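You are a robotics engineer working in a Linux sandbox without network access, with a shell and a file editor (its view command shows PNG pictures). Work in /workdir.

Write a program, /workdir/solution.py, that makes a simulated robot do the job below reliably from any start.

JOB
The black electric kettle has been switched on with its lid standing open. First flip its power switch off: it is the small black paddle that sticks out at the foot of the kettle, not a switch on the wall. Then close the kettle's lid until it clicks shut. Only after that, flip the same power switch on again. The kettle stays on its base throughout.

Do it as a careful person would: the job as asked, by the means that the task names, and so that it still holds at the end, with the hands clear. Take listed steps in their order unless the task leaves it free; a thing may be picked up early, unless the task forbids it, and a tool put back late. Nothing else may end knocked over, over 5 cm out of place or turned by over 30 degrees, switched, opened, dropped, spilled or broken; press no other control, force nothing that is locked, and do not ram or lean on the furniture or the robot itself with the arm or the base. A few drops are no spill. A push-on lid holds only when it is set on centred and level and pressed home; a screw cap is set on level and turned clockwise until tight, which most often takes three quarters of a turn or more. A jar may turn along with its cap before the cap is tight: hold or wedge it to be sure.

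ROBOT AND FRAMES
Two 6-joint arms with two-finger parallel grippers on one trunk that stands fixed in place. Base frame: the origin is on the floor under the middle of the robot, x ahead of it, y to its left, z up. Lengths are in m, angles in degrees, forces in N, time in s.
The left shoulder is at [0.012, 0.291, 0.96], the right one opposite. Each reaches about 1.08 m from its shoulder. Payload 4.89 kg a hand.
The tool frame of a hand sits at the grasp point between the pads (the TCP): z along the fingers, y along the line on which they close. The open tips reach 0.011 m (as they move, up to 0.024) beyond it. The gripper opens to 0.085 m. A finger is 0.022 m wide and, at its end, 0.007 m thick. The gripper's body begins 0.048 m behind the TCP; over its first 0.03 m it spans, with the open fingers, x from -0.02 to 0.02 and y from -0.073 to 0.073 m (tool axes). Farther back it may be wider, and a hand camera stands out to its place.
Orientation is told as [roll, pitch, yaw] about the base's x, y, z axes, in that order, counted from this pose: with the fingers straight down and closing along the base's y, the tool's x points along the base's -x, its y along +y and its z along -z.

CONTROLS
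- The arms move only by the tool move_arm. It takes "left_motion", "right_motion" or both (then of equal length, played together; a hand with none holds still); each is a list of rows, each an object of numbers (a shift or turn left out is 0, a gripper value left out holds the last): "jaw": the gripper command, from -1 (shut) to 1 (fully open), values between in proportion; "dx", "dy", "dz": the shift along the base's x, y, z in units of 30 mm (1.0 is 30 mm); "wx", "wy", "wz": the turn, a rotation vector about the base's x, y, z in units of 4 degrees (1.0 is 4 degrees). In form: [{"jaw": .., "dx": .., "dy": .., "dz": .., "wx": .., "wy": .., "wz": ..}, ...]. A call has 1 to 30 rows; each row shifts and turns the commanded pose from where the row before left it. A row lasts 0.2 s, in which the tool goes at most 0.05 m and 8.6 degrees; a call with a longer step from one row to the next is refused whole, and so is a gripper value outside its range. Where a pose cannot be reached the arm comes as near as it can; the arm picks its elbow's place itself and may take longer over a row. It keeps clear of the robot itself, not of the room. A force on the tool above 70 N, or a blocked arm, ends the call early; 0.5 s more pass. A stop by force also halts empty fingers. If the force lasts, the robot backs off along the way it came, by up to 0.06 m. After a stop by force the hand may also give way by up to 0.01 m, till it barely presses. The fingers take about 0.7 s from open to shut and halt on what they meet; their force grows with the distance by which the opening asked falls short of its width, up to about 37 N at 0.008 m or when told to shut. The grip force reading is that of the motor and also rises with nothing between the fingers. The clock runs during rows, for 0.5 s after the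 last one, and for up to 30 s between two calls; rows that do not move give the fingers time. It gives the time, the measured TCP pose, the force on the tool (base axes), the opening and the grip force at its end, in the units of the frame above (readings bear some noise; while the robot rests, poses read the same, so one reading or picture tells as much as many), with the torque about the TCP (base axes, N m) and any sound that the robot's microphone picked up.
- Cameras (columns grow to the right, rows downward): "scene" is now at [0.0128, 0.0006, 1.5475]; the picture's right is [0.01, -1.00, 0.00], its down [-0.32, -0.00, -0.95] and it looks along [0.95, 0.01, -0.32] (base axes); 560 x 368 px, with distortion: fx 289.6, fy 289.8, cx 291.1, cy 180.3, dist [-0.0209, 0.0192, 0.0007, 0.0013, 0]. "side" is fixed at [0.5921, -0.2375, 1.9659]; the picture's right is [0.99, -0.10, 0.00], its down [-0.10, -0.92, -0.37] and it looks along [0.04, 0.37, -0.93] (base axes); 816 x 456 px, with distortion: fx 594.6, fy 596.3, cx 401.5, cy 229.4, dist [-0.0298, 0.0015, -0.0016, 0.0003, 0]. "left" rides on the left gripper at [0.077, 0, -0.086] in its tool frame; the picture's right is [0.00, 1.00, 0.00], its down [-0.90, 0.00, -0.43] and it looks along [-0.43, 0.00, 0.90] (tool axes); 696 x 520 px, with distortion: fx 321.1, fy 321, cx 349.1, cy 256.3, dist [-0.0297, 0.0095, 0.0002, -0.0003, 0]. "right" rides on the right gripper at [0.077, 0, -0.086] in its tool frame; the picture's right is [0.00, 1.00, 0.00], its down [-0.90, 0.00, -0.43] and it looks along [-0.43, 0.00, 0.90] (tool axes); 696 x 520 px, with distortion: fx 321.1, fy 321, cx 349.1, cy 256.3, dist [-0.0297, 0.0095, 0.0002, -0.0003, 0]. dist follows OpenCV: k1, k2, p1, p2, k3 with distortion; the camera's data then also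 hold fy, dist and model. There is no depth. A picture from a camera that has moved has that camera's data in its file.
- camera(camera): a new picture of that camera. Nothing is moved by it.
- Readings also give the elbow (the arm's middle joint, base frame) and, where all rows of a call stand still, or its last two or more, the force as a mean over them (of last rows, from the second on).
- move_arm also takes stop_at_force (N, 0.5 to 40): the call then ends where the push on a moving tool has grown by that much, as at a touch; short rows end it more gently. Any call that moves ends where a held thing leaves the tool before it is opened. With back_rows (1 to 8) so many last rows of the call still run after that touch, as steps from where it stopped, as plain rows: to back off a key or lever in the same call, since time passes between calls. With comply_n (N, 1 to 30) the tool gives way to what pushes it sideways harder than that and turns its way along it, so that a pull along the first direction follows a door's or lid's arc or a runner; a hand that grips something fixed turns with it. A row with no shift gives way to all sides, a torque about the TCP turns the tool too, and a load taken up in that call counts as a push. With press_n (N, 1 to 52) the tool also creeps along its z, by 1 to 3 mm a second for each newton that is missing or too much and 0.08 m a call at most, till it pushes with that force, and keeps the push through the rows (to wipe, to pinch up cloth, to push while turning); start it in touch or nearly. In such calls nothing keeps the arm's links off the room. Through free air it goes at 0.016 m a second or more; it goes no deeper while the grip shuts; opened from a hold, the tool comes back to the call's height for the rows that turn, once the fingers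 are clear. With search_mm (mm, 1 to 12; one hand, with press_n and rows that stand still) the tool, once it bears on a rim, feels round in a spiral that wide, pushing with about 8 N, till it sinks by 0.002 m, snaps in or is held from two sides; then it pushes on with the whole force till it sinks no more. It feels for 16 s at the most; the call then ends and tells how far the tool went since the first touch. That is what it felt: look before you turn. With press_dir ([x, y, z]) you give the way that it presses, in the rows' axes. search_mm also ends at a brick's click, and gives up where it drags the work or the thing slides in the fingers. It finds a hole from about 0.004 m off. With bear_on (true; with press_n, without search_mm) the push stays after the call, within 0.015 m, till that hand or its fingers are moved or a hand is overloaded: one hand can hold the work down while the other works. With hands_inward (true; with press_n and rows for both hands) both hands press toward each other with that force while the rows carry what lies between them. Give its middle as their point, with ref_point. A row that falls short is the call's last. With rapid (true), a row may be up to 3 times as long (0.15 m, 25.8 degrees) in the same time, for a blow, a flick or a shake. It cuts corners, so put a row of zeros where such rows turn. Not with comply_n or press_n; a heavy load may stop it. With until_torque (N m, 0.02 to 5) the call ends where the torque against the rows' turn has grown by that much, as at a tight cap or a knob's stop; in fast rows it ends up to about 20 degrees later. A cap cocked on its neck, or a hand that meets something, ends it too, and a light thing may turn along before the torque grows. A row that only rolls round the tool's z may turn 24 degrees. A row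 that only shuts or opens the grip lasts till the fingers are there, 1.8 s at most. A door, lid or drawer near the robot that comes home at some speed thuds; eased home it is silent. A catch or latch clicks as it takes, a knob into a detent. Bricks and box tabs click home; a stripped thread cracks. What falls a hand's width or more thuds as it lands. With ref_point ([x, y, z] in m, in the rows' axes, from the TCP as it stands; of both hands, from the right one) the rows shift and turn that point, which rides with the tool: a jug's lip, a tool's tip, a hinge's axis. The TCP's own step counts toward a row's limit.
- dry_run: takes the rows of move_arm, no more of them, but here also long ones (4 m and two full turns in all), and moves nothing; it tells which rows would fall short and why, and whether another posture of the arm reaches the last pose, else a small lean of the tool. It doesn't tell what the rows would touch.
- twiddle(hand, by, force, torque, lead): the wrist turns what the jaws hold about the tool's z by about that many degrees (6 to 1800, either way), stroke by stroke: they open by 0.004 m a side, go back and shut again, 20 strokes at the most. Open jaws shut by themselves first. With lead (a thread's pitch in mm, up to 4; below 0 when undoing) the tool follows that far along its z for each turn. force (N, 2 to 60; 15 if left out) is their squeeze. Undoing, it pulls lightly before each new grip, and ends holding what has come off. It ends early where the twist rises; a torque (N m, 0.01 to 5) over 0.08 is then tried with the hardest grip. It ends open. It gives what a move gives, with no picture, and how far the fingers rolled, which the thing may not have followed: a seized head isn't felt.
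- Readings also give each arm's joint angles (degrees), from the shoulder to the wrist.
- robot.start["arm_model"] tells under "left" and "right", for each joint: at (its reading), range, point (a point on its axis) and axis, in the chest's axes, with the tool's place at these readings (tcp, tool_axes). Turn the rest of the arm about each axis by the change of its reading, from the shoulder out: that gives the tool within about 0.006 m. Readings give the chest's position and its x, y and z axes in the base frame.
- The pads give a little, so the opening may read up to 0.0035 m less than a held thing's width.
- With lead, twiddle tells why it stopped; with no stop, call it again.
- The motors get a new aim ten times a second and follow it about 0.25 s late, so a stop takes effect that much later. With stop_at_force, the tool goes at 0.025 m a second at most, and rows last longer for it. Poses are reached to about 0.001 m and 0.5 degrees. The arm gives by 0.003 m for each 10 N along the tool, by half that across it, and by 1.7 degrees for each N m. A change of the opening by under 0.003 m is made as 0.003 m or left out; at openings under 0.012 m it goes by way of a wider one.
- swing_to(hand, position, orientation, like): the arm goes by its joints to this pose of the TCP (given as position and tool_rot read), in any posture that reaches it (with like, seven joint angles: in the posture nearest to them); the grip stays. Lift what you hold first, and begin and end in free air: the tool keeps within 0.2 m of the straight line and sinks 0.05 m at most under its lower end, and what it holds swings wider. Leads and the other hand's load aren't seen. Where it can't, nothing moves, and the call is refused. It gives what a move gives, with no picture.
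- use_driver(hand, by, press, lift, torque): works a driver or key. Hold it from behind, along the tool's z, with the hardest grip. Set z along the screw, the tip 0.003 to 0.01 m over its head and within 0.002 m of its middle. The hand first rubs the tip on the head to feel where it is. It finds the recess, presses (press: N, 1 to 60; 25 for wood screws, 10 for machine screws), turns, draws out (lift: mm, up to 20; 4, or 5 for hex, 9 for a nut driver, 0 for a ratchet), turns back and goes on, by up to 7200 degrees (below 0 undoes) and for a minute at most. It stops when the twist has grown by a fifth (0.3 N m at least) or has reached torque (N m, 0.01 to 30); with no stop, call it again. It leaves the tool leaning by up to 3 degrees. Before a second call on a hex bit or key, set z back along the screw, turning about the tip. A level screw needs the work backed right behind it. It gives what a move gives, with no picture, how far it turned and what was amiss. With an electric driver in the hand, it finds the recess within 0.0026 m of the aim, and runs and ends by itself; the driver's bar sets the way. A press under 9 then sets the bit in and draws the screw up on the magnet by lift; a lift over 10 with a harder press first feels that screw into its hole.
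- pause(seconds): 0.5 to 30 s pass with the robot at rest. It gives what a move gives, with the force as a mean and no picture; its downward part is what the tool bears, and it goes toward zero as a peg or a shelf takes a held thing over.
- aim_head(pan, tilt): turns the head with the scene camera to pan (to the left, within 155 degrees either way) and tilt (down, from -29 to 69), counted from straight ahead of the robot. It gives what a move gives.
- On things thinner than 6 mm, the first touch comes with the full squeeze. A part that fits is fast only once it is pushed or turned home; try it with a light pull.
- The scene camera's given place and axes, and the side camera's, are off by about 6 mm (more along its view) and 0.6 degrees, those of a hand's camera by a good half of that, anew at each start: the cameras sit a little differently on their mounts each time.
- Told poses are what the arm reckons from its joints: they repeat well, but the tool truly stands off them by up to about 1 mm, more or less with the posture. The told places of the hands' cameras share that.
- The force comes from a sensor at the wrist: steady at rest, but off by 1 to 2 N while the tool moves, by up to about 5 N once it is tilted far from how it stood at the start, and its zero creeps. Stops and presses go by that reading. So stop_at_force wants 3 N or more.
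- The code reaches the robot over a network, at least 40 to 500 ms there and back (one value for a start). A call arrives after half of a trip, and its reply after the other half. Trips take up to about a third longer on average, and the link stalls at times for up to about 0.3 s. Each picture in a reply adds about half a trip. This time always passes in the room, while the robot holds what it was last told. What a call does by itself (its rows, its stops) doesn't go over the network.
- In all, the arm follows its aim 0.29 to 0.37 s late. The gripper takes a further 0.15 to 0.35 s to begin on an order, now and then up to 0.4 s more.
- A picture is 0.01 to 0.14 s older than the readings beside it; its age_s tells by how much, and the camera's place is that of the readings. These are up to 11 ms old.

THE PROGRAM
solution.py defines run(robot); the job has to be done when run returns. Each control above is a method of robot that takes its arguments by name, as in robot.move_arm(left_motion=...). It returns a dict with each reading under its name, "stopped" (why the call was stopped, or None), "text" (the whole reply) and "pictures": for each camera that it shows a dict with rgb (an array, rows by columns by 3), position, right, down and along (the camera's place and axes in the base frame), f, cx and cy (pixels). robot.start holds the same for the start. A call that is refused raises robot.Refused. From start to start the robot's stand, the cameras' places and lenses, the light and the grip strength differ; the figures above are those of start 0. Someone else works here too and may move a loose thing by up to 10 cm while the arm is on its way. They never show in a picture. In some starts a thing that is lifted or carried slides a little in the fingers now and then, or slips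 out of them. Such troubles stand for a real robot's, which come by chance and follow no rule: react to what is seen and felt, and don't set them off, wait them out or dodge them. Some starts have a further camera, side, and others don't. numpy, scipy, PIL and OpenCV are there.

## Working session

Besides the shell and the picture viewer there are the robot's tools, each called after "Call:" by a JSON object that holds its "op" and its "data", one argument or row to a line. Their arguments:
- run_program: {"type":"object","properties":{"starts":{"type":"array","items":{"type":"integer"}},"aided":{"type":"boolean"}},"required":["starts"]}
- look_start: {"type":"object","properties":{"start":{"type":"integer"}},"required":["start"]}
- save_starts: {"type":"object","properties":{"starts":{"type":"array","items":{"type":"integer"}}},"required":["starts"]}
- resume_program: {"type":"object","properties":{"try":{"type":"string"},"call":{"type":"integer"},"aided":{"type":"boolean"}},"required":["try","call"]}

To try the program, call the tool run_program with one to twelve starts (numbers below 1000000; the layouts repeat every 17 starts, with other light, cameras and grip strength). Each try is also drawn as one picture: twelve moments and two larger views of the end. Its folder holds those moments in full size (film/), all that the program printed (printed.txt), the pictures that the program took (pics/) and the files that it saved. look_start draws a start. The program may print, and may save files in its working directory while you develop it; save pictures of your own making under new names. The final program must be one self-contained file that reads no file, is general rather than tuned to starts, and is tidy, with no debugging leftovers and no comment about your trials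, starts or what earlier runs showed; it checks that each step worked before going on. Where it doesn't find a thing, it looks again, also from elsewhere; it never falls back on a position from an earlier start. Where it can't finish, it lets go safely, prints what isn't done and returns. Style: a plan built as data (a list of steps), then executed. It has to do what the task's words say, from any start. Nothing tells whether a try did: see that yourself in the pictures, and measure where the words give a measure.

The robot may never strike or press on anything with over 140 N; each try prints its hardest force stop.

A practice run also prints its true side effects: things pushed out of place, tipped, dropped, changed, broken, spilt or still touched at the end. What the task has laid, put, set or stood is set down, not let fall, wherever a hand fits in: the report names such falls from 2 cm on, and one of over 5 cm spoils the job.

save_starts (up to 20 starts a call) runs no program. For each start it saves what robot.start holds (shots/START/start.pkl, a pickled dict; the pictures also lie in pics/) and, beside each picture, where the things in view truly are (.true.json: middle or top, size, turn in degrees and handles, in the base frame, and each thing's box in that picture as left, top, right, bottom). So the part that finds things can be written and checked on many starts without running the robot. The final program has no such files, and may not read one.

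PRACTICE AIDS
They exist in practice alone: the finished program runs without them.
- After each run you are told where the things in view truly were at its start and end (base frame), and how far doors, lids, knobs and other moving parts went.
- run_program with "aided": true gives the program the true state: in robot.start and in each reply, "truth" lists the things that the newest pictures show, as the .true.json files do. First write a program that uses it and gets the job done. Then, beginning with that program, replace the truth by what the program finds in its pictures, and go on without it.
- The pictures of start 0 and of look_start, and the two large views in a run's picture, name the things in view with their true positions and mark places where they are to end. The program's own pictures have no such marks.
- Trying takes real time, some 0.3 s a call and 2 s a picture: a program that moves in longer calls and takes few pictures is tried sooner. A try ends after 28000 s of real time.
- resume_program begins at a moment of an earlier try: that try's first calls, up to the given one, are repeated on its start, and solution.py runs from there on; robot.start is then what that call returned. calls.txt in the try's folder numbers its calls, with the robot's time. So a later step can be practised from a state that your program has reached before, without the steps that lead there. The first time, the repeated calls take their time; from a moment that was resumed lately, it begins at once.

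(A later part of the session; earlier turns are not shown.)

Call:
{"op": "run_program", "data": {
  "starts": [4,5,6,7,8,9,10,11],
  "aided": true
}}

```text
start 4: the program ran to its end; ended at 76 s after 52 calls; force stops 0; side effects: none; picture: runs/012_start4/film.png
truly, at the start (base frame, m): kettle switch middle [0.754, 0.024, 0.94], turned to 14.0 degrees (shut 0.0, open 14.0); kettle lid middle [0.753, -0.074, 1.183], turned to 81.9 degrees (shut 0.0, open 82.0); espresso machine power button middle [0.676, -0.311, 1.162], slid to -0.0 (shut 0.0, open 0.003); espresso machine single shot button middle [0.676, -0.353, 1.162], slid to -0.0 (shut 0.0, open 0.003); espresso machine double shot button middle [0.676, -0.395, 1.162], slid to -0.0 (shut 0.0, open 0.003); glass cupboard lower left flap middle [0.728, 0.19, 1.599], turned to 0.0 degrees (shut 0.0, open 88.0); brew head clamp lever middle [0.755, -0.263, 1.182], turned to 0.0 degrees (shut 0.0, open 80.0)
truly, at the end (base frame, m): kettle switch middle [0.754, 0.024, 0.949], turned to 0.0 degrees (shut 0.0, open 14.0); kettle lid middle [0.804, -0.074, 1.125], turned to -0.0 degrees (shut 0.0, open 82.0); wooden canister lid middle [0.8, 0.418, 1.034], turned -90.0 degrees; electric kettle middle [0.777, -0.073, 1.024], turned 180.0 degrees; orange canister middle [0.8, 0.418, 0.971], turned -76.0 degrees; kettle base middle [0.805, -0.078, 0.921], turned 90.0 degrees; espresso machine plug middle [1.02, 0.146, 1.166], turned -90.0 degrees; kettle cord middle [0.97, 0.051, 0.974]; kettle plug middle [1.02, 0.072, 1.166], turned -90.0 degrees; espresso machine socket switch middle [1.029, 0.146, 1.204], turned to 14.0 degrees (shut 0.0, open 14.0); wooden canister lid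 middle [0.8, 0.517, 1.034], turned -90.0 degrees; kettle socket switch middle [1.029, 0.072, 1.204], turned to 14.0 degrees (shut 0.0, open 14.0); espresso machine double shot button middle [0.676, -0.395, 1.162], slid to -0.0 (shut 0.0, open 0.003); orange canister middle [0.8, 0.517, 0.971], turned -76.0 degrees; espresso machine single shot button middle [0.676, -0.353, 1.162], slid to -0.0 (shut 0.0, open 0.003); espresso machine power button middle [0.676, -0.311, 1.162], slid to -0.0 (shut 0.0, open 0.003)
truly, parts that move: kettle switch turns from 0 (shut) to 14 (open) degrees: 14 at the start, 0 to 14 on the way, 0 at the end; kettle lid turns from 0 (shut) to 82 (open) degrees: 81.9 at the start, -0 to 81.9 on the way, -0 at the end; espresso machine power button slides from 0 (shut) to 3 (open) mm: -0 at the start, -0 to -0 on the way, -0 at the end; espresso machine single shot button slides from 0 (shut) to 3 (open) mm: -0 at the start, -0 to -0 on the way, -0 at the end; espresso machine double shot button slides from 0 (shut) to 3 (open) mm: -0 at the start, -0 to -0 on the way, -0 at the end; glass cupboard lower left flap turns from 0 (shut) to 88 (open) degrees: 0 at the start, 0 to 0 on the way, 0 at the end; brew head clamp lever turns from 0 (shut) to 80 (open) degrees: 0 at the start, 0 to 0 on the way, 0 at the end; kettle socket switch turns from 0 (shut) to 14 (open) degrees: 14 at the start, 14 to 14 on the way, 14 at the end
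[0.7489, 0.0328, 0.9466] [0.1, -35.1, -60.3] F [-1.3, -0.3, 2.7] T [0.19, 0.03, -0.02] 0.026 35.8 sw 14.0 [0.773, -0.01, 0.949] lid 81.9 [0.745, -0.073, 1.125] [] []
[0.7493, 0.0321, 0.9579] [0.0, -21.2, -60.3] F [0.3, 1.1, 1.1] T [0.0, -0.03, -0.08] 0.026 35.8 sw 0.0 [0.773, -0.009, 0.949] lid 81.9 [0.745, -0.073, 1.125] ['heard: click'] []
[0.7493, 0.0321, 0.9581] [-0.1, -21.1, -60.3] F [-0.6, -0.1, 0.7] T [0.04, -0.08, -0.01] 0.0467 0.0 sw 0.0 [0.773, -0.01, 0.949] lid 81.9 [0.746, -0.073, 1.125] [] []
[0.8014, -0.0727, 1.1573] [0.0, -43.9, -0.2] F [-2.5, -0.4, 6.2] T [-0.01, -0.05, 0.06] 0.0508 0.4 sw 0.0 [0.773, -0.01, 0.949] lid 2.5 [0.746, -0.073, 1.125] [] []
[0.8015, -0.0725, 1.1568] [-0.2, -44.1, 0.0] F [-2.3, -0.1, 9.1] T [-0.09, -0.05, 0.06] 0.0512 0.9 sw 0.0 [0.773, -0.01, 0.949] lid 2.2 [0.746, -0.073, 1.125] [] []
[0.8015, -0.0724, 1.1564] [-0.4, -44.2, 0.1] F [-1.9, -0.5, 10.5] T [-0.13, -0.09, 0.09] 0.0512 0.5 sw 0.0 [0.773, -0.01, 0.949] lid 2.0 [0.745, -0.073, 1.125] [] []
[0.8015, -0.0724, 1.1544] [-0.5, -44.3, 0.2] F [-0.8, -0.8, 11.4] T [-0.15, -0.08, 0.09] 0.0512 0.9 sw 0.0 [0.773, -0.01, 0.949] lid 0.2 [0.745, -0.073, 1.125] ['heard: click'] []
[0.8016, -0.0724, 1.1793] [0.3, -43.7, -0.5] F [-2.7, -0.2, 2.4] T [0.06, -0.01, 0.01] 0.0508 0.1 sw 0.0 [0.773, -0.01, 0.949] lid -0.0 [0.745, -0.073, 1.125] [] []
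[0.7016, -0.0729, 1.1995] [0.1, -43.8, -0.2] F [-2.7, -0.5, 2.7] T [0.13, -0.03, 0.04] 0.0508 0.1 sw 0.0 [0.773, -0.01, 0.949] lid -0.0 [0.745, -0.073, 1.125] [] []
[0.7492, 0.0321, 0.959] [0.1, -20.9, -60.2] F [-0.2, -0.2, 1.6] T [0.26, -0.34, 0.05] 0.026 36.2 sw 0.0 [0.773, -0.01, 0.949] lid -0.0 [0.745, -0.073, 1.125] [] []
[0.7488, 0.0332, 0.9472] [0.2, -34.9, -60.4] F [-1.5, 1.3, 1.7] T [0.05, 0.0, -0.31] 0.026 36.0 sw 13.8 [0.773, -0.01, 0.949] lid -0.0 [0.746, -0.073, 1.125] ['heard: click'] []
[0.7487, 0.0332, 0.9472] [-0.1, -35.3, -59.7] F [-0.5, 0.0, 1.7] T [0.13, 0.02, 0.03] 0.0467 0.2 sw 14.0 [0.773, -0.01, 0.949] lid -0.0 [0.746, -0.073, 1.125] [] []
RESULT off at 11.3 on at 59.7 stayed on for 16.2 budget 26.9 lid force [-0.8, -0.8, 11.4]

start 5: the program ran to its end; ended at 77 s after 55 calls; force stops 0; side effects: none; picture: runs/012_start5/film.png
truly, at the start (base frame, m): kettle switch middle [0.804, 0.024, 0.94], turned to 14.0 degrees (shut 0.0, open 14.0); kettle lid middle [0.803, -0.074, 1.183], turned to 81.9 degrees (shut 0.0, open 82.0); espresso machine power button middle [0.726, -0.311, 1.162], slid to -0.0 (shut 0.0, open 0.003); espresso machine single shot button middle [0.726, -0.353, 1.162], slid to -0.0 (shut 0.0, open 0.003)
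truly, at the end (base frame, m): kettle switch middle [0.804, 0.024, 0.949], turned to 0.0 degrees (shut 0.0, open 14.0); kettle lid middle [0.854, -0.074, 1.125], turned to -0.0 degrees (shut 0.0, open 82.0); wooden canister lid middle [0.85, 0.418, 1.034], turned -90.0 degrees; electric kettle middle [0.827, -0.073, 1.024], turned 180.0 degrees; orange canister middle [0.85, 0.418, 0.971], turned -76.0 degrees; kettle base middle [0.855, -0.078, 0.921], turned 90.0 degrees; espresso machine plug middle [1.07, 0.146, 1.166], turned -90.0 degrees; kettle cord middle [1.02, 0.051, 0.974]; kettle plug middle [1.07, 0.072, 1.166], turned -90.0 degrees; orange canister middle [0.85, 0.517, 0.971], turned -76.0 degrees; espresso machine cord middle [1.048, -0.017, 0.949]; pan top drawer middle [0.719, 0.391, 0.744], slid to 0.0 (shut 0.0, open 0.445); brew head clamp lever middle [0.805, -0.263, 1.182], turned to 0.0 degrees (shut 0.0, open 80.0)
truly, parts that move: kettle switch turns from 0 (shut) to 14 (open) degrees: 14 at the start, -0 to 14 on the way, 0 at the end; kettle lid turns from 0 (shut) to 82 (open) degrees: 81.9 at the start, -0 to 81.9 on the way, -0 at the end; espresso machine power button slides from 0 (shut) to 3 (open) mm: -0 at the start, -0 to -0 on the way, -0 at the end; espresso machine single shot button slides from 0 (shut) to 3 (open) mm: -0 at the start, -0 to -0 on the way, -0 at the end; brew head clamp lever turns from 0 (shut) to 80 (open) degrees: 0 at the start, 0 to 0 on the way, 0 at the end; kettle socket switch turns from 0 (shut) to 14 (open) degrees: 14 at the start, 14 to 14 on the way, 14 at the end; espresso machine socket switch turns from 0 (shut) to 14 (open) degrees: 14 at the start, 14 to 14 on the way, 14 at the end;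 pan top drawer slides from 0 (shut) to 445 (open) mm: 0 at the start, 0 to 0 on the way, 0 at the end
[0.7992, 0.0323, 0.9469] [-0.1, -35.0, -60.0] F [0.9, -0.1, 3.5] T [0.24, 0.27, -0.07] 0.026 36.5 sw 14.0 [0.823, -0.01, 0.949] lid 81.9 [0.795, -0.073, 1.125] [] []
[0.7994, 0.0315, 0.9587] [0.0, -21.2, -60.2] F [0.5, -0.4, 3.6] T [0.08, 0.1, -0.06] 0.026 36.8 sw -0.0 [0.823, -0.01, 0.949] lid 81.8 [0.796, -0.073, 1.125] ['heard: click'] []
[0.7994, 0.0315, 0.9586] [0.0, -21.3, -60.2] F [1.0, -1.0, 2.2] T [0.24, 0.21, -0.04] 0.0468 0.1 sw 0.0 [0.823, -0.01, 0.949] lid 81.8 [0.796, -0.073, 1.125] [] []
[0.8521, -0.0732, 1.1579] [-0.3, -44.0, 0.4] F [-0.6, -1.0, 5.7] T [0.02, 0.18, 0.17] 0.0508 0.8 sw 0.0 [0.823, -0.01, 0.949] lid 2.6 [0.795, -0.073, 1.125] [] []
[0.8521, -0.0727, 1.1572] [-0.6, -44.2, 0.6] F [0.2, -1.7, 9.0] T [-0.02, 0.13, 0.21] 0.0512 0.8 sw 0.0 [0.823, -0.01, 0.949] lid 2.4 [0.795, -0.073, 1.125] [] []
[0.8519, -0.0725, 1.157] [-0.6, -44.3, 0.6] F [0.8, -2.0, 10.8] T [-0.01, 0.1, 0.22] 0.0512 1.3 sw 0.0 [0.823, -0.01, 0.949] lid 2.2 [0.795, -0.073, 1.125] [] []
[0.8517, -0.0722, 1.1567] [-0.7, -44.5, 0.7] F [1.2, -1.7, 13.4] T [-0.06, 0.09, 0.19] 0.0512 0.6 sw 0.0 [0.823, -0.01, 0.949] lid 2.0 [0.795, -0.073, 1.125] [] []
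[0.8516, -0.0725, 1.1563] [-0.8, -44.6, 0.7] F [1.5, -1.3, 16.2] T [-0.07, 0.06, 0.15] 0.0512 1.4 sw 0.0 [0.823, -0.01, 0.949] lid 1.8 [0.795, -0.073, 1.125] [] []
[0.8521, -0.0728, 1.1542] [-0.8, -44.6, 0.7] F [-0.2, -2.1, 15.6] T [-0.03, -0.05, 0.16] 0.0512 1.5 sw 0.0 [0.823, -0.01, 0.949] lid -0.0 [0.795, -0.073, 1.125] ['heard: click'] []
[0.8524, -0.0735, 1.1754] [-0.1, -43.8, 0.1] F [-1.4, -0.9, 1.5] T [0.08, 0.09, 0.11] 0.0508 0.0 sw 0.0 [0.823, -0.01, 0.949] lid -0.0 [0.795, -0.073, 1.125] [] []
[0.752, -0.0729, 1.1964] [-0.1, -43.9, 0.1] F [-1.1, -1.0, 1.5] T [0.1, 0.12, 0.13] 0.0508 0.1 sw 0.0 [0.823, -0.01, 0.949] lid -0.0 [0.795, -0.073, 1.125] [] []
[0.7994, 0.0321, 0.958] [-0.2, -21.2, -59.9] F [0.1, -1.5, 2.2] T [0.27, 0.09, -0.11] 0.026 36.8 sw 0.1 [0.823, -0.01, 0.949] lid -0.0 [0.795, -0.073, 1.125] [] []
[0.7992, 0.0325, 0.9466] [0.1, -35.1, -60.4] F [2.1, -1.7, 3.2] T [0.11, 0.29, -0.28] 0.026 36.7 sw 13.6 [0.823, -0.01, 0.949] lid -0.0 [0.796, -0.073, 1.125] ['heard: click'] []
[0.799, 0.0324, 0.9466] [0.1, -35.2, -59.8] F [0.1, 0.2, 3.3] T [0.2, 0.18, -0.06] 0.0468 0.0 sw 14.0 [0.823, -0.01, 0.949] lid -0.0 [0.796, -0.073, 1.125] [] []
RESULT off at 11.4 on at 60.2 stayed on for 17.0 budget 27.7 lid force [-0.2, -2.1, 15.6]

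start 6: the program ran to its end; ended at 83 s after 49 calls; force stops 0; side effects: none; picture: runs/012_start6/film.png
truly, at the start (base frame, m): kettle switch middle [0.854, 0.024, 0.94], turned to 14.0 degrees (shut 0.0, open 14.0); kettle lid middle [0.853, -0.074, 1.183], turned to 81.9 degrees (shut 0.0, open 82.0)
truly, at the end (base frame, m): kettle switch middle [0.854, 0.024, 0.949], turned to 0.0 degrees (shut 0.0, open 14.0); kettle lid middle [0.904, -0.074, 1.125], turned to -0.0 degrees (shut 0.0, open 82.0); wooden canister lid middle [0.9, 0.418, 1.034], turned -90.0 degrees; electric kettle middle [0.877, -0.073, 1.024], turned 180.0 degrees; orange canister middle [0.9, 0.418, 0.971], turned -76.0 degrees; kettle base middle [0.905, -0.078, 0.921], turned 90.0 degrees; espresso machine plug middle [1.12, 0.146, 1.166], turned -90.0 degrees; kettle cord middle [1.07, 0.051, 0.974]; kettle plug middle [1.12, 0.072, 1.166], turned -90.0 degrees; espresso machine socket switch middle [1.129, 0.146, 1.204], turned to 14.0 degrees (shut 0.0, open 14.0); wooden canister lid middle [0.9, 0.517, 1.034], turned -90.0 degrees; orange canister middle [0.9, 0.517, 0.971], turned -76.0 degrees; espresso machine cord middle [1.098, -0.017, 0.949]; pan top drawer middle [0.769, 0.391, 0.744], slid to 0.0 (shut 0.0, open 0.445); brew head clamp lever middle [0.855, -0.263, 1.182], turned to 0.0 degrees (shut 0.0, open 80.0)
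truly, parts that move: kettle switch turns from 0 (shut) to 14 (open) degrees: 14 at the start, 0 to 14 on the way, 0 at the end; kettle lid turns from 0 (shut) to 82 (open) degrees: 81.9 at the start, -0 to 81.9 on the way, -0 at the end; brew head clamp lever turns from 0 (shut) to 80 (open) degrees: 0 at the start, 0 to 0 on the way, 0 at the end; espresso machine power button slides from 0 (shut) to 3 (open) mm: -0 at the start, -0 to -0 on the way, -0 at the end; espresso machine socket switch turns from 0 (shut) to 14 (open) degrees: 14 at the start, 14 to 14 on the way, 14 at the end; espresso machine single shot button slides from 0 (shut) to 3 (open) mm: -0 at the start, -0 to -0 on the way, -0 at the end; kettle socket switch turns from 0 (shut) to 14 (open) degrees: 14 at the start, 14 to 14 on the way, 14 at the end; pan top drawer slides from 0 (shut) to 445 (open) mm: 0 at the start, 0 to 0 on the way, 0 at the end
[0.849, 0.033, 0.947] [0.0, -35.0, -59.8] F [2.4, -2.2, -0.1] T [0.09, 0.31, -0.01] 0.0259 27.9 sw 14.0 [0.873, -0.009, 0.949] lid 81.9 [0.845, -0.073, 1.125] [] []
[0.8494, 0.0323, 0.9582] [-0.2, -21.2, -59.9] F [0.6, 0.5, 0.3] T [0.19, 0.19, -0.06] 0.0259 27.8 sw 0.1 [0.873, -0.009, 0.949] lid 81.8 [0.845, -0.073, 1.125] ['heard: click'] []
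[0.8493, 0.0322, 0.9582] [0.1, -20.8, -60.0] F [1.2, -0.7, -0.4] T [0.06, 0.13, -0.01] 0.0472 0.1 sw 0.0 [0.873, -0.009, 0.949] lid 81.8 [0.846, -0.073, 1.125] [] []
[0.902, -0.0732, 1.1566] [-0.4, -44.2, 0.5] F [2.2, -0.7, 3.6] T [0.03, 0.13, 0.16] 0.0511 0.3 sw 0.0 [0.873, -0.009, 0.949] lid 2.4 [0.846, -0.073, 1.125] [] []
[0.902, -0.0731, 1.1561] [-0.6, -44.1, 0.3] F [2.9, -1.6, 6.0] T [0.08, 0.05, 0.25] 0.0511 0.2 sw 0.0 [0.873, -0.009, 0.949] lid 2.1 [0.845, -0.073, 1.125] [] []
[0.9018, -0.0729, 1.1559] [-0.7, -44.2, 0.3] F [3.3, -1.4, 7.6] T [0.06, 0.08, 0.22] 0.0511 0.7 sw 0.0 [0.873, -0.009, 0.949] lid 1.9 [0.845, -0.073, 1.125] [] []
[0.9023, -0.0727, 1.1539] [-0.6, -44.3, 0.3] F [5.1, -0.6, 8.0] T [0.07, 0.02, 0.23] 0.0511 0.9 sw 0.0 [0.873, -0.009, 0.949] lid -0.0 [0.845, -0.073, 1.125] ['heard: click'] []
[0.9019, -0.073, 1.1785] [-0.3, -43.8, -0.2] F [1.9, -1.9, -0.5] T [0.22, 0.09, 0.2] 0.0511 0.0 sw 0.0 [0.873, -0.009, 0.949] lid -0.0 [0.845, -0.073, 1.125] [] []
[0.8019, -0.073, 1.1988] [-0.3, -43.9, -0.1] F [2.6, -1.4, 0.3] T [0.19, 0.25, 0.19] 0.0511 0.0 sw 0.0 [0.873, -0.009, 0.949] lid -0.0 [0.845, -0.073, 1.125] [] []
[0.8492, 0.032, 0.9583] [0.2, -20.8, -60.0] F [2.1, -0.6, 0.1] T [0.03, 0.25, -0.03] 0.0259 27.7 sw 0.0 [0.873, -0.009, 0.949] lid -0.0 [0.845, -0.073, 1.125] [] []
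[0.8492, 0.0328, 0.9464] [0.2, -34.9, -60.4] F [1.9, -3.3, 0.2] T [0.1, 0.22, -0.26] 0.0259 28.0 sw 13.8 [0.873, -0.01, 0.949] lid -0.0 [0.846, -0.073, 1.125] ['heard: click'] []
[0.8491, 0.0327, 0.9464] [0.2, -35.0, -59.9] F [2.4, -1.9, -0.1] T [0.2, 0.24, -0.05] 0.0468 0.1 sw 14.0 [0.873, -0.01, 0.949] lid -0.0 [0.846, -0.073, 1.125] [] []
RESULT off at 13.5 on at 68.0 stayed on for 14.8 budget 27.6 lid force [5.1, -0.6, 8.0]

start 7: the program ran to its end; ended at 82 s after 51 calls; force stops 0; side effects: none; picture: runs/012_start7/film.png
truly, at the start (base frame, m): kettle switch middle [0.754, 0.024, 0.94], turned to 14.0 degrees (shut 0.0, open 14.0); kettle lid middle [0.753, -0.074, 1.183], turned to 81.9 degrees (shut 0.0, open 82.0); espresso machine power button middle [0.676, -0.311, 1.162], slid to -0.0 (shut 0.0, open 0.003); espresso machine single shot button middle [0.676, -0.353, 1.162], slid to -0.0 (shut 0.0, open 0.003); espresso machine double shot button middle [0.676, -0.395, 1.162], slid to -0.0 (shut 0.0, open 0.003); brew head clamp lever middle [0.755, -0.263, 1.182], turned to 0.0 degrees (shut 0.0, open 80.0)
truly, at the end (base frame, m): kettle switch middle [0.753, 0.024, 0.949], turned to 0.0 degrees (shut 0.0, open 14.0); kettle lid middle [0.804, -0.074, 1.125], turned to -0.0 degrees (shut 0.0, open 82.0); electric kettle middle [0.776, -0.073, 1.024], turned 180.0 degrees; wooden canister lid middle [0.8, 0.418, 1.034], turned -90.0 degrees; orange canister middle [0.8, 0.418, 0.971], turned -76.0 degrees; kettle base middle [0.805, -0.078, 0.921], turned 90.0 degrees; espresso machine plug middle [1.02, 0.146, 1.166], turned -90.0 degrees; kettle cord middle [0.97, 0.051, 0.974]; kettle plug middle [1.02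, 0.072, 1.166], turned -90.0 degrees; wooden canister lid middle [0.8, 0.517, 1.034], turned -90.0 degrees; kettle socket switch middle [1.029, 0.072, 1.204], turned to 14.0 degrees (shut 0.0, open 14.0); espresso machine double shot button middle [0.676, -0.395, 1.162], slid to -0.0 (shut 0.0, open 0.003); orange canister middle [0.8, 0.517, 0.971], turned -76.0 degrees; espresso machine single shot button middle [0.676, -0.353, 1.162], slid to -0.0 (shut 0.0, open 0.003); espresso machine power button middle [0.676, -0.311, 1.162], slid to -0.0 (shut 0.0, open 0.003); espresso machine cord middle [0.998, -0.017, 0.949]
truly, parts that move: kettle switch turns from 0 (shut) to 14 (open) degrees: 14 at the start, 0 to 14 on the way, 0 at the end; kettle lid turns from 0 (shut) to 82 (open) degrees: 81.9 at the start, -0 to 81.9 on the way, -0 at the end; espresso machine power button slides from 0 (shut) to 3 (open) mm: -0 at the start, -0 to -0 on the way, -0 at the end; espresso machine single shot button slides from 0 (shut) to 3 (open) mm: -0 at the start, -0 to -0 on the way, -0 at the end; espresso machine double shot button slides from 0 (shut) to 3 (open) mm: -0 at the start, -0 to -0 on the way, -0 at the end; brew head clamp lever turns from 0 (shut) to 80 (open) degrees: 0 at the start, 0 to 0 on the way, 0 at the end; kettle socket switch turns from 0 (shut) to 14 (open) degrees: 14 at the start, 14 to 14 on the way, 14 at the end; pan top drawer slides from 0 (shut) to 445 (open) mm: 0 at the start, 0 to 0 on the way, 0 at the end
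[0.7489, 0.033, 0.9473] [0.1, -35.0, -60.1] F [1.2, 2.2, 0.5] T [-0.06, 0.02, -0.06] 0.0255 41.8 sw 13.9 [0.772, -0.01, 0.949] lid 81.8 [0.745, -0.074, 1.125] [] []
[0.7492, 0.0322, 0.959] [-0.1, -21.2, -59.9] F [0.7, 3.0, 0.0] T [-0.12, 0.18, -0.01] 0.0255 42.3 sw 0.1 [0.772, -0.01, 0.949] lid 81.8 [0.746, -0.074, 1.125] ['heard: click'] []
[0.7494, 0.0318, 0.9585] [-0.1, -21.2, -60.2] F [0.5, 1.0, -0.5] T [-0.18, 0.06, -0.06] 0.0468 0.0 sw 0.0 [0.772, -0.01, 0.949] lid 81.8 [0.746, -0.074, 1.125] [] []
[0.8024, -0.073, 1.1584] [-0.5, -44.2, 0.4] F [2.7, 0.7, 1.5] T [-0.25, 0.01, -0.08] 0.0515 0.2 sw 0.0 [0.772, -0.01, 0.949] lid 2.5 [0.746, -0.074, 1.125] [] []
[0.8024, -0.073, 1.1582] [-0.6, -44.3, 0.4] F [3.1, 0.1, 4.4] T [-0.21, -0.04, -0.04] 0.0515 0.7 sw 0.0 [0.772, -0.01, 0.949] lid 2.2 [0.745, -0.074, 1.125] [] []
[0.8023, -0.0728, 1.1579] [-0.6, -44.4, 0.5] F [3.3, 0.6, 6.0] T [-0.26, -0.08, -0.11] 0.0515 0.7 sw 0.0 [0.772, -0.01, 0.949] lid 2.1 [0.745, -0.074, 1.125] [] []
[0.8024, -0.073, 1.1563] [-0.6, -44.5, 0.5] F [4.5, 0.9, 7.8] T [-0.21, -0.09, -0.07] 0.0515 0.0 sw 0.0 [0.772, -0.01, 0.949] lid 0.7 [0.745, -0.074, 1.125] [] []
[0.8022, -0.0729, 1.1554] [-0.7, -44.6, 0.6] F [3.4, 0.7, 9.5] T [-0.28, -0.13, -0.12] 0.0515 1.0 sw 0.0 [0.772, -0.01, 0.949] lid -0.0 [0.745, -0.073, 1.125] ['heard: click'] []
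[0.8022, -0.0737, 1.1786] [-0.3, -44.0, 0.2] F [1.8, 1.8, -1.7] T [-0.28, 0.03, -0.2] 0.0512 0.1 sw 0.0 [0.772, -0.01, 0.949] lid -0.0 [0.745, -0.074, 1.125] [] []
[0.7023, -0.0732, 1.1988] [-0.3, -44.1, 0.2] F [1.5, 0.5, -2.2] T [-0.13, -0.04, -0.06] 0.0512 0.0 sw 0.0 [0.772, -0.01, 0.949] lid -0.0 [0.745, -0.074, 1.125] [] []
[0.7499, 0.0317, 0.9582] [-0.1, -20.8, -60.1] F [-2.1, -0.7, -0.2] T [-0.09, 0.05, -0.12] 0.0255 41.9 sw 0.1 [0.772, -0.01, 0.949] lid -0.0 [0.746, -0.073, 1.125] [] []
[0.7501, 0.0322, 0.9466] [0.0, -34.7, -60.3] F [0.1, -0.9, -0.6] T [-0.18, 0.05, -0.44] 0.0255 42.0 sw 14.0 [0.773, -0.01, 0.949] lid -0.0 [0.746, -0.073, 1.125] ['heard: click'] []
[0.7502, 0.0324, 0.9468] [-0.3, -35.0, -59.9] F [1.1, 0.5, -0.7] T [-0.17, 0.11, -0.11] 0.0468 0.0 sw 14.0 [0.773, -0.01, 0.949] lid -0.0 [0.746, -0.073, 1.125] [] []
RESULT off at 12.8 on at 66.2 stayed on for 15.3 budget 27.4 lid force [3.4, 0.7, 9.5]

start 8: the program ran to its end; ended at 87 s after 53 calls; force stops 0; side effects: none; picture: runs/012_start8/film.png
truly, at the start (base frame, m): kettle switch middle [0.804, 0.024, 0.94], turned to 14.0 degrees (shut 0.0, open 14.0); kettle lid middle [0.803, -0.074, 1.183], turned to 81.9 degrees (shut 0.0, open 82.0); espresso machine power button middle [0.726, -0.311, 1.162], slid to -0.0 (shut 0.0, open 0.003); espresso machine single shot button middle [0.726, -0.353, 1.162], slid to -0.0 (shut 0.0, open 0.003)
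truly, at the end (base frame, m): kettle switch middle [0.803, 0.024, 0.949], turned to 0.0 degrees (shut 0.0, open 14.0); kettle lid middle [0.854, -0.074, 1.125], turned to -0.0 degrees (shut 0.0, open 82.0); wooden canister lid middle [0.85, 0.418, 1.034], turned -90.0 degrees; electric kettle middle [0.826, -0.073, 1.024], turned 180.0 degrees; orange canister middle [0.85, 0.418, 0.971], turned -76.0 degrees; kettle base middle [0.855, -0.078, 0.921], turned 90.0 degrees; espresso machine plug middle [1.07, 0.146, 1.166], turned -90.0 degrees; kettle cord middle [1.02, 0.051, 0.974]; kettle plug middle [1.07, 0.072, 1.166], turned -90.0 degrees; wooden canister lid middle [0.85, 0.517, 1.034], turned -90.0 degrees; orange canister middle [0.85, 0.517, 0.971], turned -76.0 degrees; espresso machine cord middle [1.048, -0.017, 0.949]; pan top drawer middle [0.719, 0.391, 0.744], slid to 0.0 (shut 0.0, open 0.445); brew head clamp lever middle [0.805, -0.263, 1.182], turned to 0.0 degrees (shut 0.0, open 80.0)
truly, parts that move: kettle switch turns from 0 (shut) to 14 (open) degrees: 14 at the start, 0 to 14 on the way, 0 at the end; kettle lid turns from 0 (shut) to 82 (open) degrees: 81.9 at the start, -0 to 81.9 on the way, -0 at the end; espresso machine power button slides from 0 (shut) to 3 (open) mm: -0 at the start, -0 to -0 on the way, -0 at the end; espresso machine single shot button slides from 0 (shut) to 3 (open) mm: -0 at the start, -0 to -0 on the way, -0 at the end; brew head clamp lever turns from 0 (shut) to 80 (open) degrees: 0 at the start, 0 to 0 on the way, 0 at the end; kettle socket switch turns from 0 (shut) to 14 (open) degrees: 14 at the start, 14 to 14 on the way, 14 at the end; espresso machine socket switch turns from 0 (shut) to 14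 (open) degrees: 14 at the start, 14 to 14 on the way, 14 at the end; pan top drawer slides from 0 (shut) to 445 (open) mm: 0 at the start, 0 to 0 on the way, 0 at the end
2 sw 14.0 [0.823, -0.01, 0.949] lid 81.9 [0.795, -0.073, 1.125] [] []
[0.7994, 0.0324, 0.9585] [0.2, -20.9, -60.1] F [-1.0, -0.5, 0.8] T [-0.04, -0.23, 0.11] 0.026 28.0 sw 0.0 [0.823, -0.01, 0.949] lid 81.9 [0.795, -0.073, 1.125] ['heard: click'] []
[0.7994, 0.0324, 0.9586] [0.2, -20.9, -60.1] F [-1.3, -0.1, 0.3] T [0.01, -0.22, 0.06] 0.0472 0.1 sw 0.0 [0.823, -0.01, 0.949] lid 81.8 [0.796, -0.073, 1.125] [] []
[0.8523, -0.0729, 1.1579] [-0.1, -44.0, -0.1] F [-0.3, 0.4, 4.9] T [-0.21, -0.18, 0.04] 0.0512 0.3 sw 0.0 [0.823, -0.01, 0.949] lid 2.7 [0.795, -0.073, 1.125] [] []
[0.8521, -0.0726, 1.1576] [-0.4, -44.2, 0.2] F [0.5, 0.6, 7.8] T [-0.34, -0.24, 0.02] 0.0512 1.0 sw 0.0 [0.823, -0.01, 0.949] lid 2.4 [0.795, -0.073, 1.125] [] []
[0.852, -0.0725, 1.1573] [-0.6, -44.3, 0.4] F [1.4, -0.3, 9.6] T [-0.34, -0.24, 0.08] 0.0516 1.2 sw 0.0 [0.823, -0.01, 0.949] lid 2.3 [0.795, -0.073, 1.125] [] []
[0.852, -0.0727, 1.157] [-0.6, -44.4, 0.4] F [0.6, 1.2, 12.4] T [-0.31, -0.29, 0.1] 0.0516 2.0 sw 0.0 [0.823, -0.01, 0.949] lid 2.1 [0.795, -0.073, 1.125] [] []
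[0.8518, -0.0725, 1.1567] [-0.7, -44.7, 0.5] F [2.1, 0.3, 15.0] T [-0.38, -0.3, 0.03] 0.0516 1.9 sw 0.0 [0.823, -0.01, 0.949] lid 2.0 [0.795, -0.073, 1.125] [] []
[0.8517, -0.0726, 1.1565] [-0.7, -44.9, 0.5] F [2.0, 0.8, 18.0] T [-0.3, -0.35, 0.08] 0.052 2.5 sw 0.0 [0.823, -0.01, 0.949] lid 1.8 [0.795, -0.073, 1.125] [] []
[0.8521, -0.0726, 1.1543] [-0.7, -44.9, 0.5] F [2.7, 0.6, 18.2] T [-0.34, -0.44, 0.07] 0.0516 1.8 sw 0.0 [0.823, -0.01, 0.949] lid -0.0 [0.795, -0.073, 1.125] ['heard: click'] []
[0.8527, -0.0731, 1.1734] [0.2, -43.8, -0.3] F [-0.9, 1.2, 0.6] T [-0.2, -0.2, -0.07] 0.0512 0.1 sw 0.0 [0.823, -0.01, 0.949] lid -0.0 [0.795, -0.073, 1.125] [] []
[0.7526, -0.0727, 1.1936] [0.2, -44.0, -0.3] F [-1.6, 1.0, 0.6] T [-0.16, -0.28, -0.04] 0.0512 0.1 sw 0.0 [0.823, -0.01, 0.949] lid -0.0 [0.795, -0.073, 1.125] [] []
[0.7988, 0.0319, 0.9588] [0.1, -21.0, -60.0] F [-0.4, 0.4, 0.4] T [0.07, -0.42, 0.11] 0.026 27.9 sw 0.0 [0.822, -0.01, 0.949] lid -0.0 [0.795, -0.073, 1.125] [] []
[0.7991, 0.033, 0.9472] [0.4, -35.0, -60.5] F [-2.1, -0.7, 0.5] T [-0.02, -0.31, -0.01] 0.026 28.1 sw 13.9 [0.823, -0.01, 0.949] lid -0.0 [0.796, -0.073, 1.125] ['heard: click'] []
[0.7989, 0.0329, 0.9472] [0.4, -35.0, -60.0] F [-1.7, 0.0, 0.1] T [-0.02, -0.27, 0.14] 0.0468 0.1 sw 14.0 [0.823, -0.01, 0.949] lid -0.0 [0.796, -0.073, 1.125] [] []
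RESULT off at 13.3 on at 71.7 stayed on for 15.3 budget 27.8 lid force [2.7, 0.6, 18.2]

start 9: the program ran to its end; ended at 77 s after 55 calls; force stops 0; side effects: none; picture: runs/012_start9/film.png
truly, at the start (base frame, m): kettle switch middle [0.854, 0.024, 0.94], turned to 14.0 degrees (shut 0.0, open 14.0); kettle lid middle [0.853, -0.074, 1.183], turned to 81.9 degrees (shut 0.0, open 82.0)
truly, at the end (base frame, m): kettle switch middle [0.853, 0.024, 0.949], turned to 0.0 degrees (shut 0.0, open 14.0); kettle lid middle [0.904, -0.074, 1.125], turned to -0.0 degrees (shut 0.0, open 82.0); electric kettle middle [0.876, -0.073, 1.024], turned 180.0 degrees; wooden canister lid middle [0.9, 0.418, 1.034], turned -90.0 degrees; orange canister middle [0.9, 0.418, 0.971], turned -76.0 degrees; kettle base middle [0.905, -0.078, 0.921], turned 90.0 degrees; espresso machine plug middle [1.12, 0.146, 1.166], turned -90.0 degrees; kettle cord middle [1.07, 0.051, 0.974]; kettle plug middle [1.12, 0.072, 1.166], turned -90.0 degrees; wooden canister lid middle [0.9, 0.517, 1.034], turned -90.0 degrees; orange canister middle [0.9, 0.517, 0.971], turned -76.0 degrees; espresso machine cord middle [1.098, -0.017, 0.949]; pan top drawer middle [0.769, 0.391, 0.744], slid to 0.0 (shut 0.0, open 0.445); brew head clamp lever middle [0.855, -0.263, 1.182], turned to 0.0 degrees (shut 0.0, open 80.0)
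truly, parts that move: kettle switch turns from 0 (shut) to 14 (open) degrees: 14 at the start, 0 to 14 on the way, 0 at the end; kettle lid turns from 0 (shut) to 82 (open) degrees: 81.9 at the start, -0 to 81.9 on the way, -0 at the end; brew head clamp lever turns from 0 (shut) to 80 (open) degrees: 0 at the start, 0 to 0 on the way, 0 at the end; espresso machine power button slides from 0 (shut) to 3 (open) mm: -0 at the start, -0 to -0 on the way, -0 at the end; espresso machine single shot button slides from 0 (shut) to 3 (open) mm: -0 at the start, -0 to -0 on the way, -0 at the end; kettle socket switch turns from 0 (shut) to 14 (open) degrees: 14 at the start, 14 to 14 on the way, 14 at the end; pan top drawer slides from 0 (shut) to 445 (open) mm: 0 at the start, 0 to 0 on the way, 0 at the end; brew head seal slides from 0 (shut) to 12 (open) mm: 0 at the start, 0 to 0 on the way, 0 at the end
[0.8485, 0.0328, 0.9469] [0.1, -35.1, -59.8] F [2.0, 0.5, 1.3] T [-0.09, 0.26, -0.05] 0.026 39.7 sw 14.0 [0.873, -0.01, 0.949] lid 81.9 [0.845, -0.074, 1.125] [] []
[0.849, 0.0322, 0.9586] [-0.1, -21.1, -59.8] F [0.1, 1.7, 1.0] T [0.07, -0.07, -0.02] 0.026 39.3 sw 0.0 [0.873, -0.01, 0.949] lid 81.8 [0.845, -0.073, 1.125] ['heard: click'] []
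[0.849, 0.0323, 0.9586] [-0.1, -21.0, -59.8] F [0.6, 0.0, 0.1] T [0.0, 0.06, -0.05] 0.0468 0.0 sw 0.0 [0.873, -0.01, 0.949] lid 81.8 [0.846, -0.074, 1.125] [] []
[0.9019, -0.073, 1.1578] [-0.5, -44.0, 0.2] F [1.1, -0.7, 3.5] T [-0.09, -0.14, 0.08] 0.0508 0.1 sw 0.0 [0.873, -0.01, 0.949] lid 2.5 [0.845, -0.074, 1.125] [] []
[0.9018, -0.073, 1.1574] [-0.7, -44.2, 0.3] F [1.0, -0.6, 5.2] T [-0.14, -0.22, 0.07] 0.0512 0.5 sw 0.0 [0.873, -0.01, 0.949] lid 2.4 [0.845, -0.074, 1.125] [] []
[0.9017, -0.0729, 1.1572] [-0.7, -44.3, 0.4] F [1.7, -0.7, 6.5] T [-0.15, -0.21, 0.05] 0.0512 0.9 sw 0.0 [0.873, -0.01, 0.949] lid 2.3 [0.845, -0.073, 1.125] [] []
[0.9015, -0.0725, 1.1569] [-0.8, -44.4, 0.5] F [2.5, -0.5, 9.3] T [-0.19, -0.27, 0.04] 0.0512 0.5 sw 0.0 [0.873, -0.01, 0.949] lid 2.0 [0.845, -0.073, 1.125] [] []
[0.9014, -0.0728, 1.1567] [-0.8, -44.6, 0.5] F [3.4, 0.0, 12.1] T [-0.14, -0.3, 0.05] 0.0512 0.8 sw 0.0 [0.872, -0.01, 0.949] lid 1.8 [0.845, -0.073, 1.125] [] []
[0.9014, -0.0726, 1.1547] [-0.9, -44.7, 0.5] F [3.7, -0.3, 12.1] T [-0.12, -0.31, 0.08] 0.0512 1.0 sw 0.0 [0.872, -0.01, 0.949] lid -0.0 [0.845, -0.073, 1.125] ['heard: click'] []
[0.9017, -0.0731, 1.1758] [-0.2, -43.8, -0.1] F [-0.2, -0.5, -0.8] T [0.04, -0.1, 0.03] 0.0508 0.0 sw 0.0 [0.872, -0.01, 0.949] lid -0.0 [0.845, -0.073, 1.125] [] []
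[0.8009, -0.0729, 1.1963] [-0.2, -43.9, -0.1] F [-0.3, -0.6, -0.9] T [0.07, -0.13, 0.03] 0.0508 0.0 sw 0.0 [0.872, -0.01, 0.949] lid -0.0 [0.845, -0.073, 1.125] [] []
[0.8482, 0.0323, 0.9581] [0.0, -21.0, -59.8] F [-0.8, 0.6, 1.8] T [0.01, 0.04, -0.11] 0.026 39.8 sw 0.0 [0.872, -0.01, 0.949] lid -0.0 [0.845, -0.074, 1.125] [] []
[0.8484, 0.0328, 0.9463] [0.1, -34.9, -60.1] F [0.7, -1.6, 1.5] T [0.13, 0.03, -0.02] 0.026 40.1 sw 13.7 [0.873, -0.01, 0.949] lid -0.0 [0.846, -0.074, 1.125] ['heard: click'] []
[0.8484, 0.0327, 0.9463] [0.1, -34.9, -59.6] F [1.1, -0.1, 1.6] T [0.12, 0.16, -0.09] 0.0468 0.1 sw 14.0 [0.873, -0.01, 0.949] lid -0.0 [0.846, -0.074, 1.125] [] []
RESULT off at 11.8 on at 60.7 stayed on for 16.3 budget 27.4 lid force [3.7, -0.3, 12.1]

start 10: the program ran to its end; ended at 84 s after 54 calls; force stops 0; side effects: none; picture: runs/012_start10/film.png
truly, at the start (base frame, m): kettle switch middle [0.754, 0.024, 0.94], turned to 14.0 degrees (shut 0.0, open 14.0); kettle lid middle [0.753, -0.074, 1.183], turned to 81.9 degrees (shut 0.0, open 82.0); espresso machine power button middle [0.676, -0.311, 1.162], slid to -0.0 (shut 0.0, open 0.003); espresso machine single shot button middle [0.676, -0.353, 1.162], slid to -0.0 (shut 0.0, open 0.003); glass cupboard lower left flap middle [0.728, 0.19, 1.599], turned to 0.0 degrees (shut 0.0, open 88.0); espresso machine double shot button middle [0.676, -0.395, 1.162], slid to -0.0 (shut 0.0, open 0.003)
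truly, at the end (base frame, m): kettle switch middle [0.754, 0.024, 0.949], turned to 0.0 degrees (shut 0.0, open 14.0); kettle lid middle [0.804, -0.074, 1.125], turned to -0.0 degrees (shut 0.0, open 82.0); wooden canister lid middle [0.8, 0.418, 1.034], turned -90.0 degrees; electric kettle middle [0.776, -0.073, 1.024], turned 180.0 degrees; orange canister middle [0.8, 0.418, 0.971], turned -76.0 degrees; kettle base middle [0.805, -0.078, 0.921], turned 90.0 degrees; espresso machine plug middle [1.02, 0.146, 1.166], turned -90.0 degrees; kettle cord middle [0.97, 0.051, 0.974]; kettle plug middle [1.02, 0.072, 1.166], turned -90.0 degrees; espresso machine socket switch middle [1.029, 0.146, 1.204], turned to 14.0 degrees (shut 0.0, open 14.0); wooden canister lid middle [0.8, 0.517, 1.034], turned -90.0 degrees; espresso machine double shot button middle [0.676, -0.395, 1.162], slid to -0.0 (shut 0.0, open 0.003); orange canister middle [0.8, 0.517, 0.971], turned -76.0 degrees; espresso machine single shot button middle [0.676, -0.353, 1.162], slid to -0.0 (shut 0.0, open 0.003); espresso machine power button middle [0.676, -0.311, 1.162], slid to -0.0 (shut 0.0, open 0.003); espresso machine cord middle [0.998, -0.017, 0.949]
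truly, parts that move: kettle switch turns from 0 (shut) to 14 (open) degrees: 14 at the start, 0 to 14 on the way, 0 at the end; kettle lid turns from 0 (shut) to 82 (open) degrees: 81.9 at the start, -0 to 81.9 on the way, -0 at the end; espresso machine power button slides from 0 (shut) to 3 (open) mm: -0 at the start, -0 to -0 on the way, -0 at the end; espresso machine single shot button slides from 0 (shut) to 3 (open) mm: -0 at the start, -0 to -0 on the way, -0 at the end; glass cupboard lower left flap turns from 0 (shut) to 88 (open) degrees: 0 at the start, 0 to 0 on the way, 0 at the end; espresso machine double shot button slides from 0 (shut) to 3 (open) mm: -0 at the start, -0 to -0 on the way, -0 at the end; brew head clamp lever turns from 0 (shut) to 80 (open) degrees: 0 at the start, 0 to 0 on the way, 0 at the end; kettle socket switch turns from 0 (shut) to 14 (open) degrees: 14 at the start, 14 to 14 on the way, 14 at the end
 35.2 sw 14.0 [0.773, -0.009, 0.949] lid 81.9 [0.745, -0.073, 1.125] [] []
[0.7494, 0.0322, 0.9586] [-0.1, -21.1, -60.0] F [0.2, 1.8, 0.5] T [-0.01, 0.2, 0.0] 0.0259 35.6 sw 0.1 [0.773, -0.009, 0.949] lid 81.9 [0.745, -0.073, 1.125] ['heard: click'] []
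[0.7494, 0.0321, 0.9588] [-0.1, -21.1, -60.0] F [0.3, 0.0, 0.2] T [0.01, 0.03, -0.03] 0.0468 0.1 sw 0.0 [0.773, -0.009, 0.949] lid 81.9 [0.746, -0.073, 1.125] [] []
[0.8024, -0.0728, 1.1572] [-0.2, -43.9, 0.1] F [1.5, 0.0, 5.1] T [-0.03, 0.2, 0.02] 0.0509 0.8 sw 0.0 [0.773, -0.009, 0.949] lid 2.7 [0.746, -0.073, 1.125] [] []
[0.8022, -0.0735, 1.1567] [-0.3, -44.1, 0.2] F [1.7, 0.7, 7.9] T [-0.05, 0.18, 0.01] 0.0511 0.4 sw 0.0 [0.773, -0.009, 0.949] lid 2.5 [0.745, -0.073, 1.125] [] []
[0.8021, -0.0734, 1.1565] [-0.4, -44.2, 0.2] F [2.4, -0.1, 9.7] T [-0.07, 0.17, -0.01] 0.0511 0.3 sw 0.0 [0.773, -0.01, 0.949] lid 2.4 [0.745, -0.073, 1.125] [] []
[0.802, -0.0733, 1.1562] [-0.4, -44.4, 0.2] F [2.9, -0.5, 12.5] T [-0.05, 0.11, 0.01] 0.0511 0.7 sw 0.0 [0.773, -0.01, 0.949] lid 2.2 [0.745, -0.073, 1.125] [] []
[0.8019, -0.0729, 1.1559] [-0.5, -44.5, 0.3] F [3.3, -0.4, 15.8] T [-0.07, 0.11, -0.01] 0.0511 1.2 sw 0.0 [0.773, -0.009, 0.949] lid 2.0 [0.745, -0.073, 1.125] [] []
[0.8016, -0.0726, 1.1556] [-0.6, -44.7, 0.4] F [3.7, -0.3, 18.9] T [-0.07, 0.05, 0.0] 0.0516 1.4 sw 0.0 [0.773, -0.009, 0.949] lid 1.8 [0.745, -0.072, 1.125] [] []
[0.8019, -0.0731, 1.1538] [-0.6, -44.8, 0.4] F [3.7, -0.1, 18.7] T [-0.06, 0.02, -0.02] 0.0516 1.3 sw 0.0 [0.773, -0.01, 0.949] lid -0.0 [0.745, -0.073, 1.125] ['heard: click'] []
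[0.8024, -0.0733, 1.1726] [0.1, -43.7, -0.2] F [1.0, 0.0, 1.1] T [0.03, 0.22, -0.03] 0.0509 0.1 sw 0.0 [0.773, -0.01, 0.949] lid -0.0 [0.745, -0.073, 1.125] [] []
[0.7023, -0.0735, 1.1929] [0.0, -43.9, -0.2] F [1.2, 0.2, 1.3] T [0.0, 0.25, -0.05] 0.0509 0.0 sw 0.0 [0.773, -0.01, 0.949] lid -0.0 [0.745, -0.073, 1.125] [] []
[0.7497, 0.0315, 0.9582] [-0.1, -21.0, -59.9] F [0.7, -0.8, 0.7] T [-0.02, 0.21, 0.02] 0.0259 36.0 sw 0.1 [0.773, -0.01, 0.949] lid -0.0 [0.745, -0.073, 1.125] [] []
[0.7496, 0.0324, 0.9469] [0.1, -35.0, -60.3] F [1.6, -2.1, 1.1] T [0.0, 0.1, 0.14] 0.0259 35.6 sw 13.8 [0.773, -0.01, 0.949] lid -0.0 [0.746, -0.073, 1.125] ['heard: click'] []
[0.7496, 0.0324, 0.9469] [0.1, -35.0, -60.3] F [0.5, 0.1, 1.0] T [0.07, 0.1, -0.08] 0.0468 0.1 sw 14.0 [0.773, -0.01, 0.949] lid -0.0 [0.746, -0.073, 1.125] [] []
RESULT off at 11.9 on at 67.9 stayed on for 16.3 budget 27.5 lid force [3.7, -0.1, 18.7]

start 11: the program ran to its end; ended at 73 s after 56 calls; force stops 0; side effects: none; picture: runs/012_start11/film.png
truly, at the start (base frame, m): kettle switch middle [0.804, 0.024, 0.94], turned to 14.0 degrees (shut 0.0, open 14.0); kettle lid middle [0.803, -0.074, 1.183], turned to 81.9 degrees (shut 0.0, open 82.0); espresso machine power button middle [0.726, -0.311, 1.162], slid to -0.0 (shut 0.0, open 0.003); espresso machine single shot button middle [0.726, -0.353, 1.162], slid to -0.0 (shut 0.0, open 0.003)
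truly, at the end (base frame, m): kettle switch middle [0.804, 0.024, 0.949], turned to 0.0 degrees (shut 0.0, open 14.0); kettle lid middle [0.854, -0.074, 1.125], turned to -0.0 degrees (shut 0.0, open 82.0); wooden canister lid middle [0.85, 0.418, 1.034], turned -90.0 degrees; electric kettle middle [0.827, -0.073, 1.024], turned 180.0 degrees; orange canister middle [0.85, 0.418, 0.971], turned -76.0 degrees; kettle base middle [0.855, -0.078, 0.921], turned 90.0 degrees; espresso machine plug middle [1.07, 0.146, 1.166], turned -90.0 degrees; kettle cord middle [1.02, 0.051, 0.974]; kettle plug middle [1.07, 0.072, 1.166], turned -90.0 degrees; espresso machine socket switch middle [1.079, 0.146, 1.204], turned to 14.0 degrees (shut 0.0, open 14.0); wooden canister lid middle [0.85, 0.517, 1.034], turned -90.0 degrees; kettle socket switch middle [1.079, 0.072, 1.204], turned to 14.0 degrees (shut 0.0, open 14.0); orange canister middle [0.85, 0.517, 0.971], turned -76.0 degrees; espresso machine cord middle [1.048, -0.017, 0.949]; pan top drawer middle [0.719, 0.391, 0.744], slid to 0.0 (shut 0.0, open 0.445); brew head clamp lever middle [0.805, -0.263, 1.182], turned to 0.0 degrees (shut 0.0, open 80.0)
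truly, parts that move: kettle switch turns from 0 (shut) to 14 (open) degrees: 14 at the start, 0 to 14 on the way, 0 at the end; kettle lid turns from 0 (shut) to 82 (open) degrees: 81.9 at the start, -0 to 81.9 on the way, -0 at the end; espresso machine power button slides from 0 (shut) to 3 (open) mm: -0 at the start, -0 to -0 on the way, -0 at the end; espresso machine single shot button slides from 0 (shut) to 3 (open) mm: -0 at the start, -0 to -0 on the way, -0 at the end; brew head clamp lever turns from 0 (shut) to 80 (open) degrees: 0 at the start, 0 to 0 on the way, 0 at the end; kettle socket switch turns from 0 (shut) to 14 (open) degrees: 14 at the start, 14 to 14 on the way, 14 at the end; espresso machine socket switch turns from 0 (shut) to 14 (open) degrees: 14 at the start, 14 to 14 on the way, 14 at the end; pan top drawer slides from 0 (shut) to 445 (open) mm: 0 at the start, 0 to 0 on the way, 0 at the end
[0.7984, 0.0332, 0.9466] [0.0, -34.9, -60.0] F [0.0, 4.1, 2.5] T [-0.14, -0.2, -0.18] 0.0261 39.6 sw 14.0 [0.823, -0.01, 0.949] lid 81.9 [0.796, -0.073, 1.125] [] []
[0.799, 0.0327, 0.958] [-0.1, -21.2, -60.0] F [-2.4, 2.8, 1.8] T [-0.3, 0.18, -0.09] 0.0261 39.6 sw 0.2 [0.823, -0.009, 0.949] lid 81.9 [0.795, -0.072, 1.125] ['heard: click'] []
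[0.799, 0.0327, 0.9581] [-0.1, -21.1, -60.0] F [0.3, 2.4, 1.1] T [-0.28, 0.01, -0.1] 0.0467 0.1 sw 0.0 [0.823, -0.01, 0.949] lid 81.8 [0.796, -0.073, 1.125] [] []
[0.8522, -0.0727, 1.1574] [-0.7, -43.9, 0.3] F [-0.8, 5.1, 1.8] T [-0.64, -0.4, -0.51] 0.0508 0.3 sw 0.0 [0.823, -0.01, 0.949] lid 2.6 [0.795, -0.073, 1.125] [] []
[0.8518, -0.0722, 1.1573] [-0.8, -44.1, 0.3] F [0.0, 5.0, 5.2] T [-0.64, -0.42, -0.51] 0.0508 0.6 sw 0.0 [0.823, -0.01, 0.949] lid 2.3 [0.795, -0.073, 1.125] [] []
[0.8519, -0.0725, 1.1571] [-0.8, -44.2, 0.3] F [0.3, 6.2, 6.8] T [-0.63, -0.43, -0.55] 0.0513 0.6 sw 0.0 [0.823, -0.01, 0.949] lid 2.2 [0.795, -0.073, 1.125] [] []
[0.8519, -0.0727, 1.1565] [-0.7, -44.4, 0.3] F [1.2, 6.0, 9.9] T [-0.65, -0.43, -0.55] 0.0513 1.2 sw 0.0 [0.823, -0.01, 0.949] lid 1.9 [0.795, -0.073, 1.125] [] []
[0.8521, -0.0723, 1.1549] [-0.9, -44.4, 0.5] F [1.4, 5.2, 10.3] T [-0.68, -0.41, -0.53] 0.0513 1.2 sw 0.0 [0.823, -0.01, 0.949] lid 0.4 [0.795, -0.073, 1.125] ['heard: click'] []
[0.8515, -0.0736, 1.1773] [-0.3, -43.7, 0.0] F [-1.3, 5.2, -1.7] T [-0.53, -0.37, -0.53] 0.0508 0.1 sw 0.0 [0.823, -0.01, 0.949] lid -0.0 [0.795, -0.073, 1.125] [] []
[0.7516, -0.0729, 1.1976] [-0.3, -43.8, 0.0] F [-1.2, 5.5, -1.6] T [-0.56, -0.34, -0.54] 0.0508 0.1 sw 0.0 [0.823, -0.01, 0.949] lid -0.0 [0.795, -0.073, 1.125] [] []
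[0.7993, 0.0322, 0.9587] [0.0, -21.0, -60.0] F [-1.0, 1.0, 2.1] T [0.0, -0.12, -0.14] 0.0261 39.5 sw 0.1 [0.823, -0.01, 0.949] lid -0.0 [0.796, -0.073, 1.125] [] []
[0.7989, 0.033, 0.9471] [0.2, -34.9, -60.3] F [0.1, 4.4, 2.4] T [-0.29, -0.05, -0.41] 0.0261 39.9 sw 13.8 [0.823, -0.01, 0.949] lid -0.0 [0.796, -0.073, 1.125] ['heard: click'] []
[0.7988, 0.0328, 0.9469] [0.2, -35.0, -59.8] F [-0.3, 3.8, 2.0] T [-0.32, -0.02, -0.15] 0.0467 0.0 sw 14.0 [0.823, -0.01, 0.949] lid -0.0 [0.796, -0.073, 1.125] [] []
RESULT off at 10.8 on at 55.3 stayed on for 17.3 budget 27.5 lid force [1.4, 5.2, 10.3]
```

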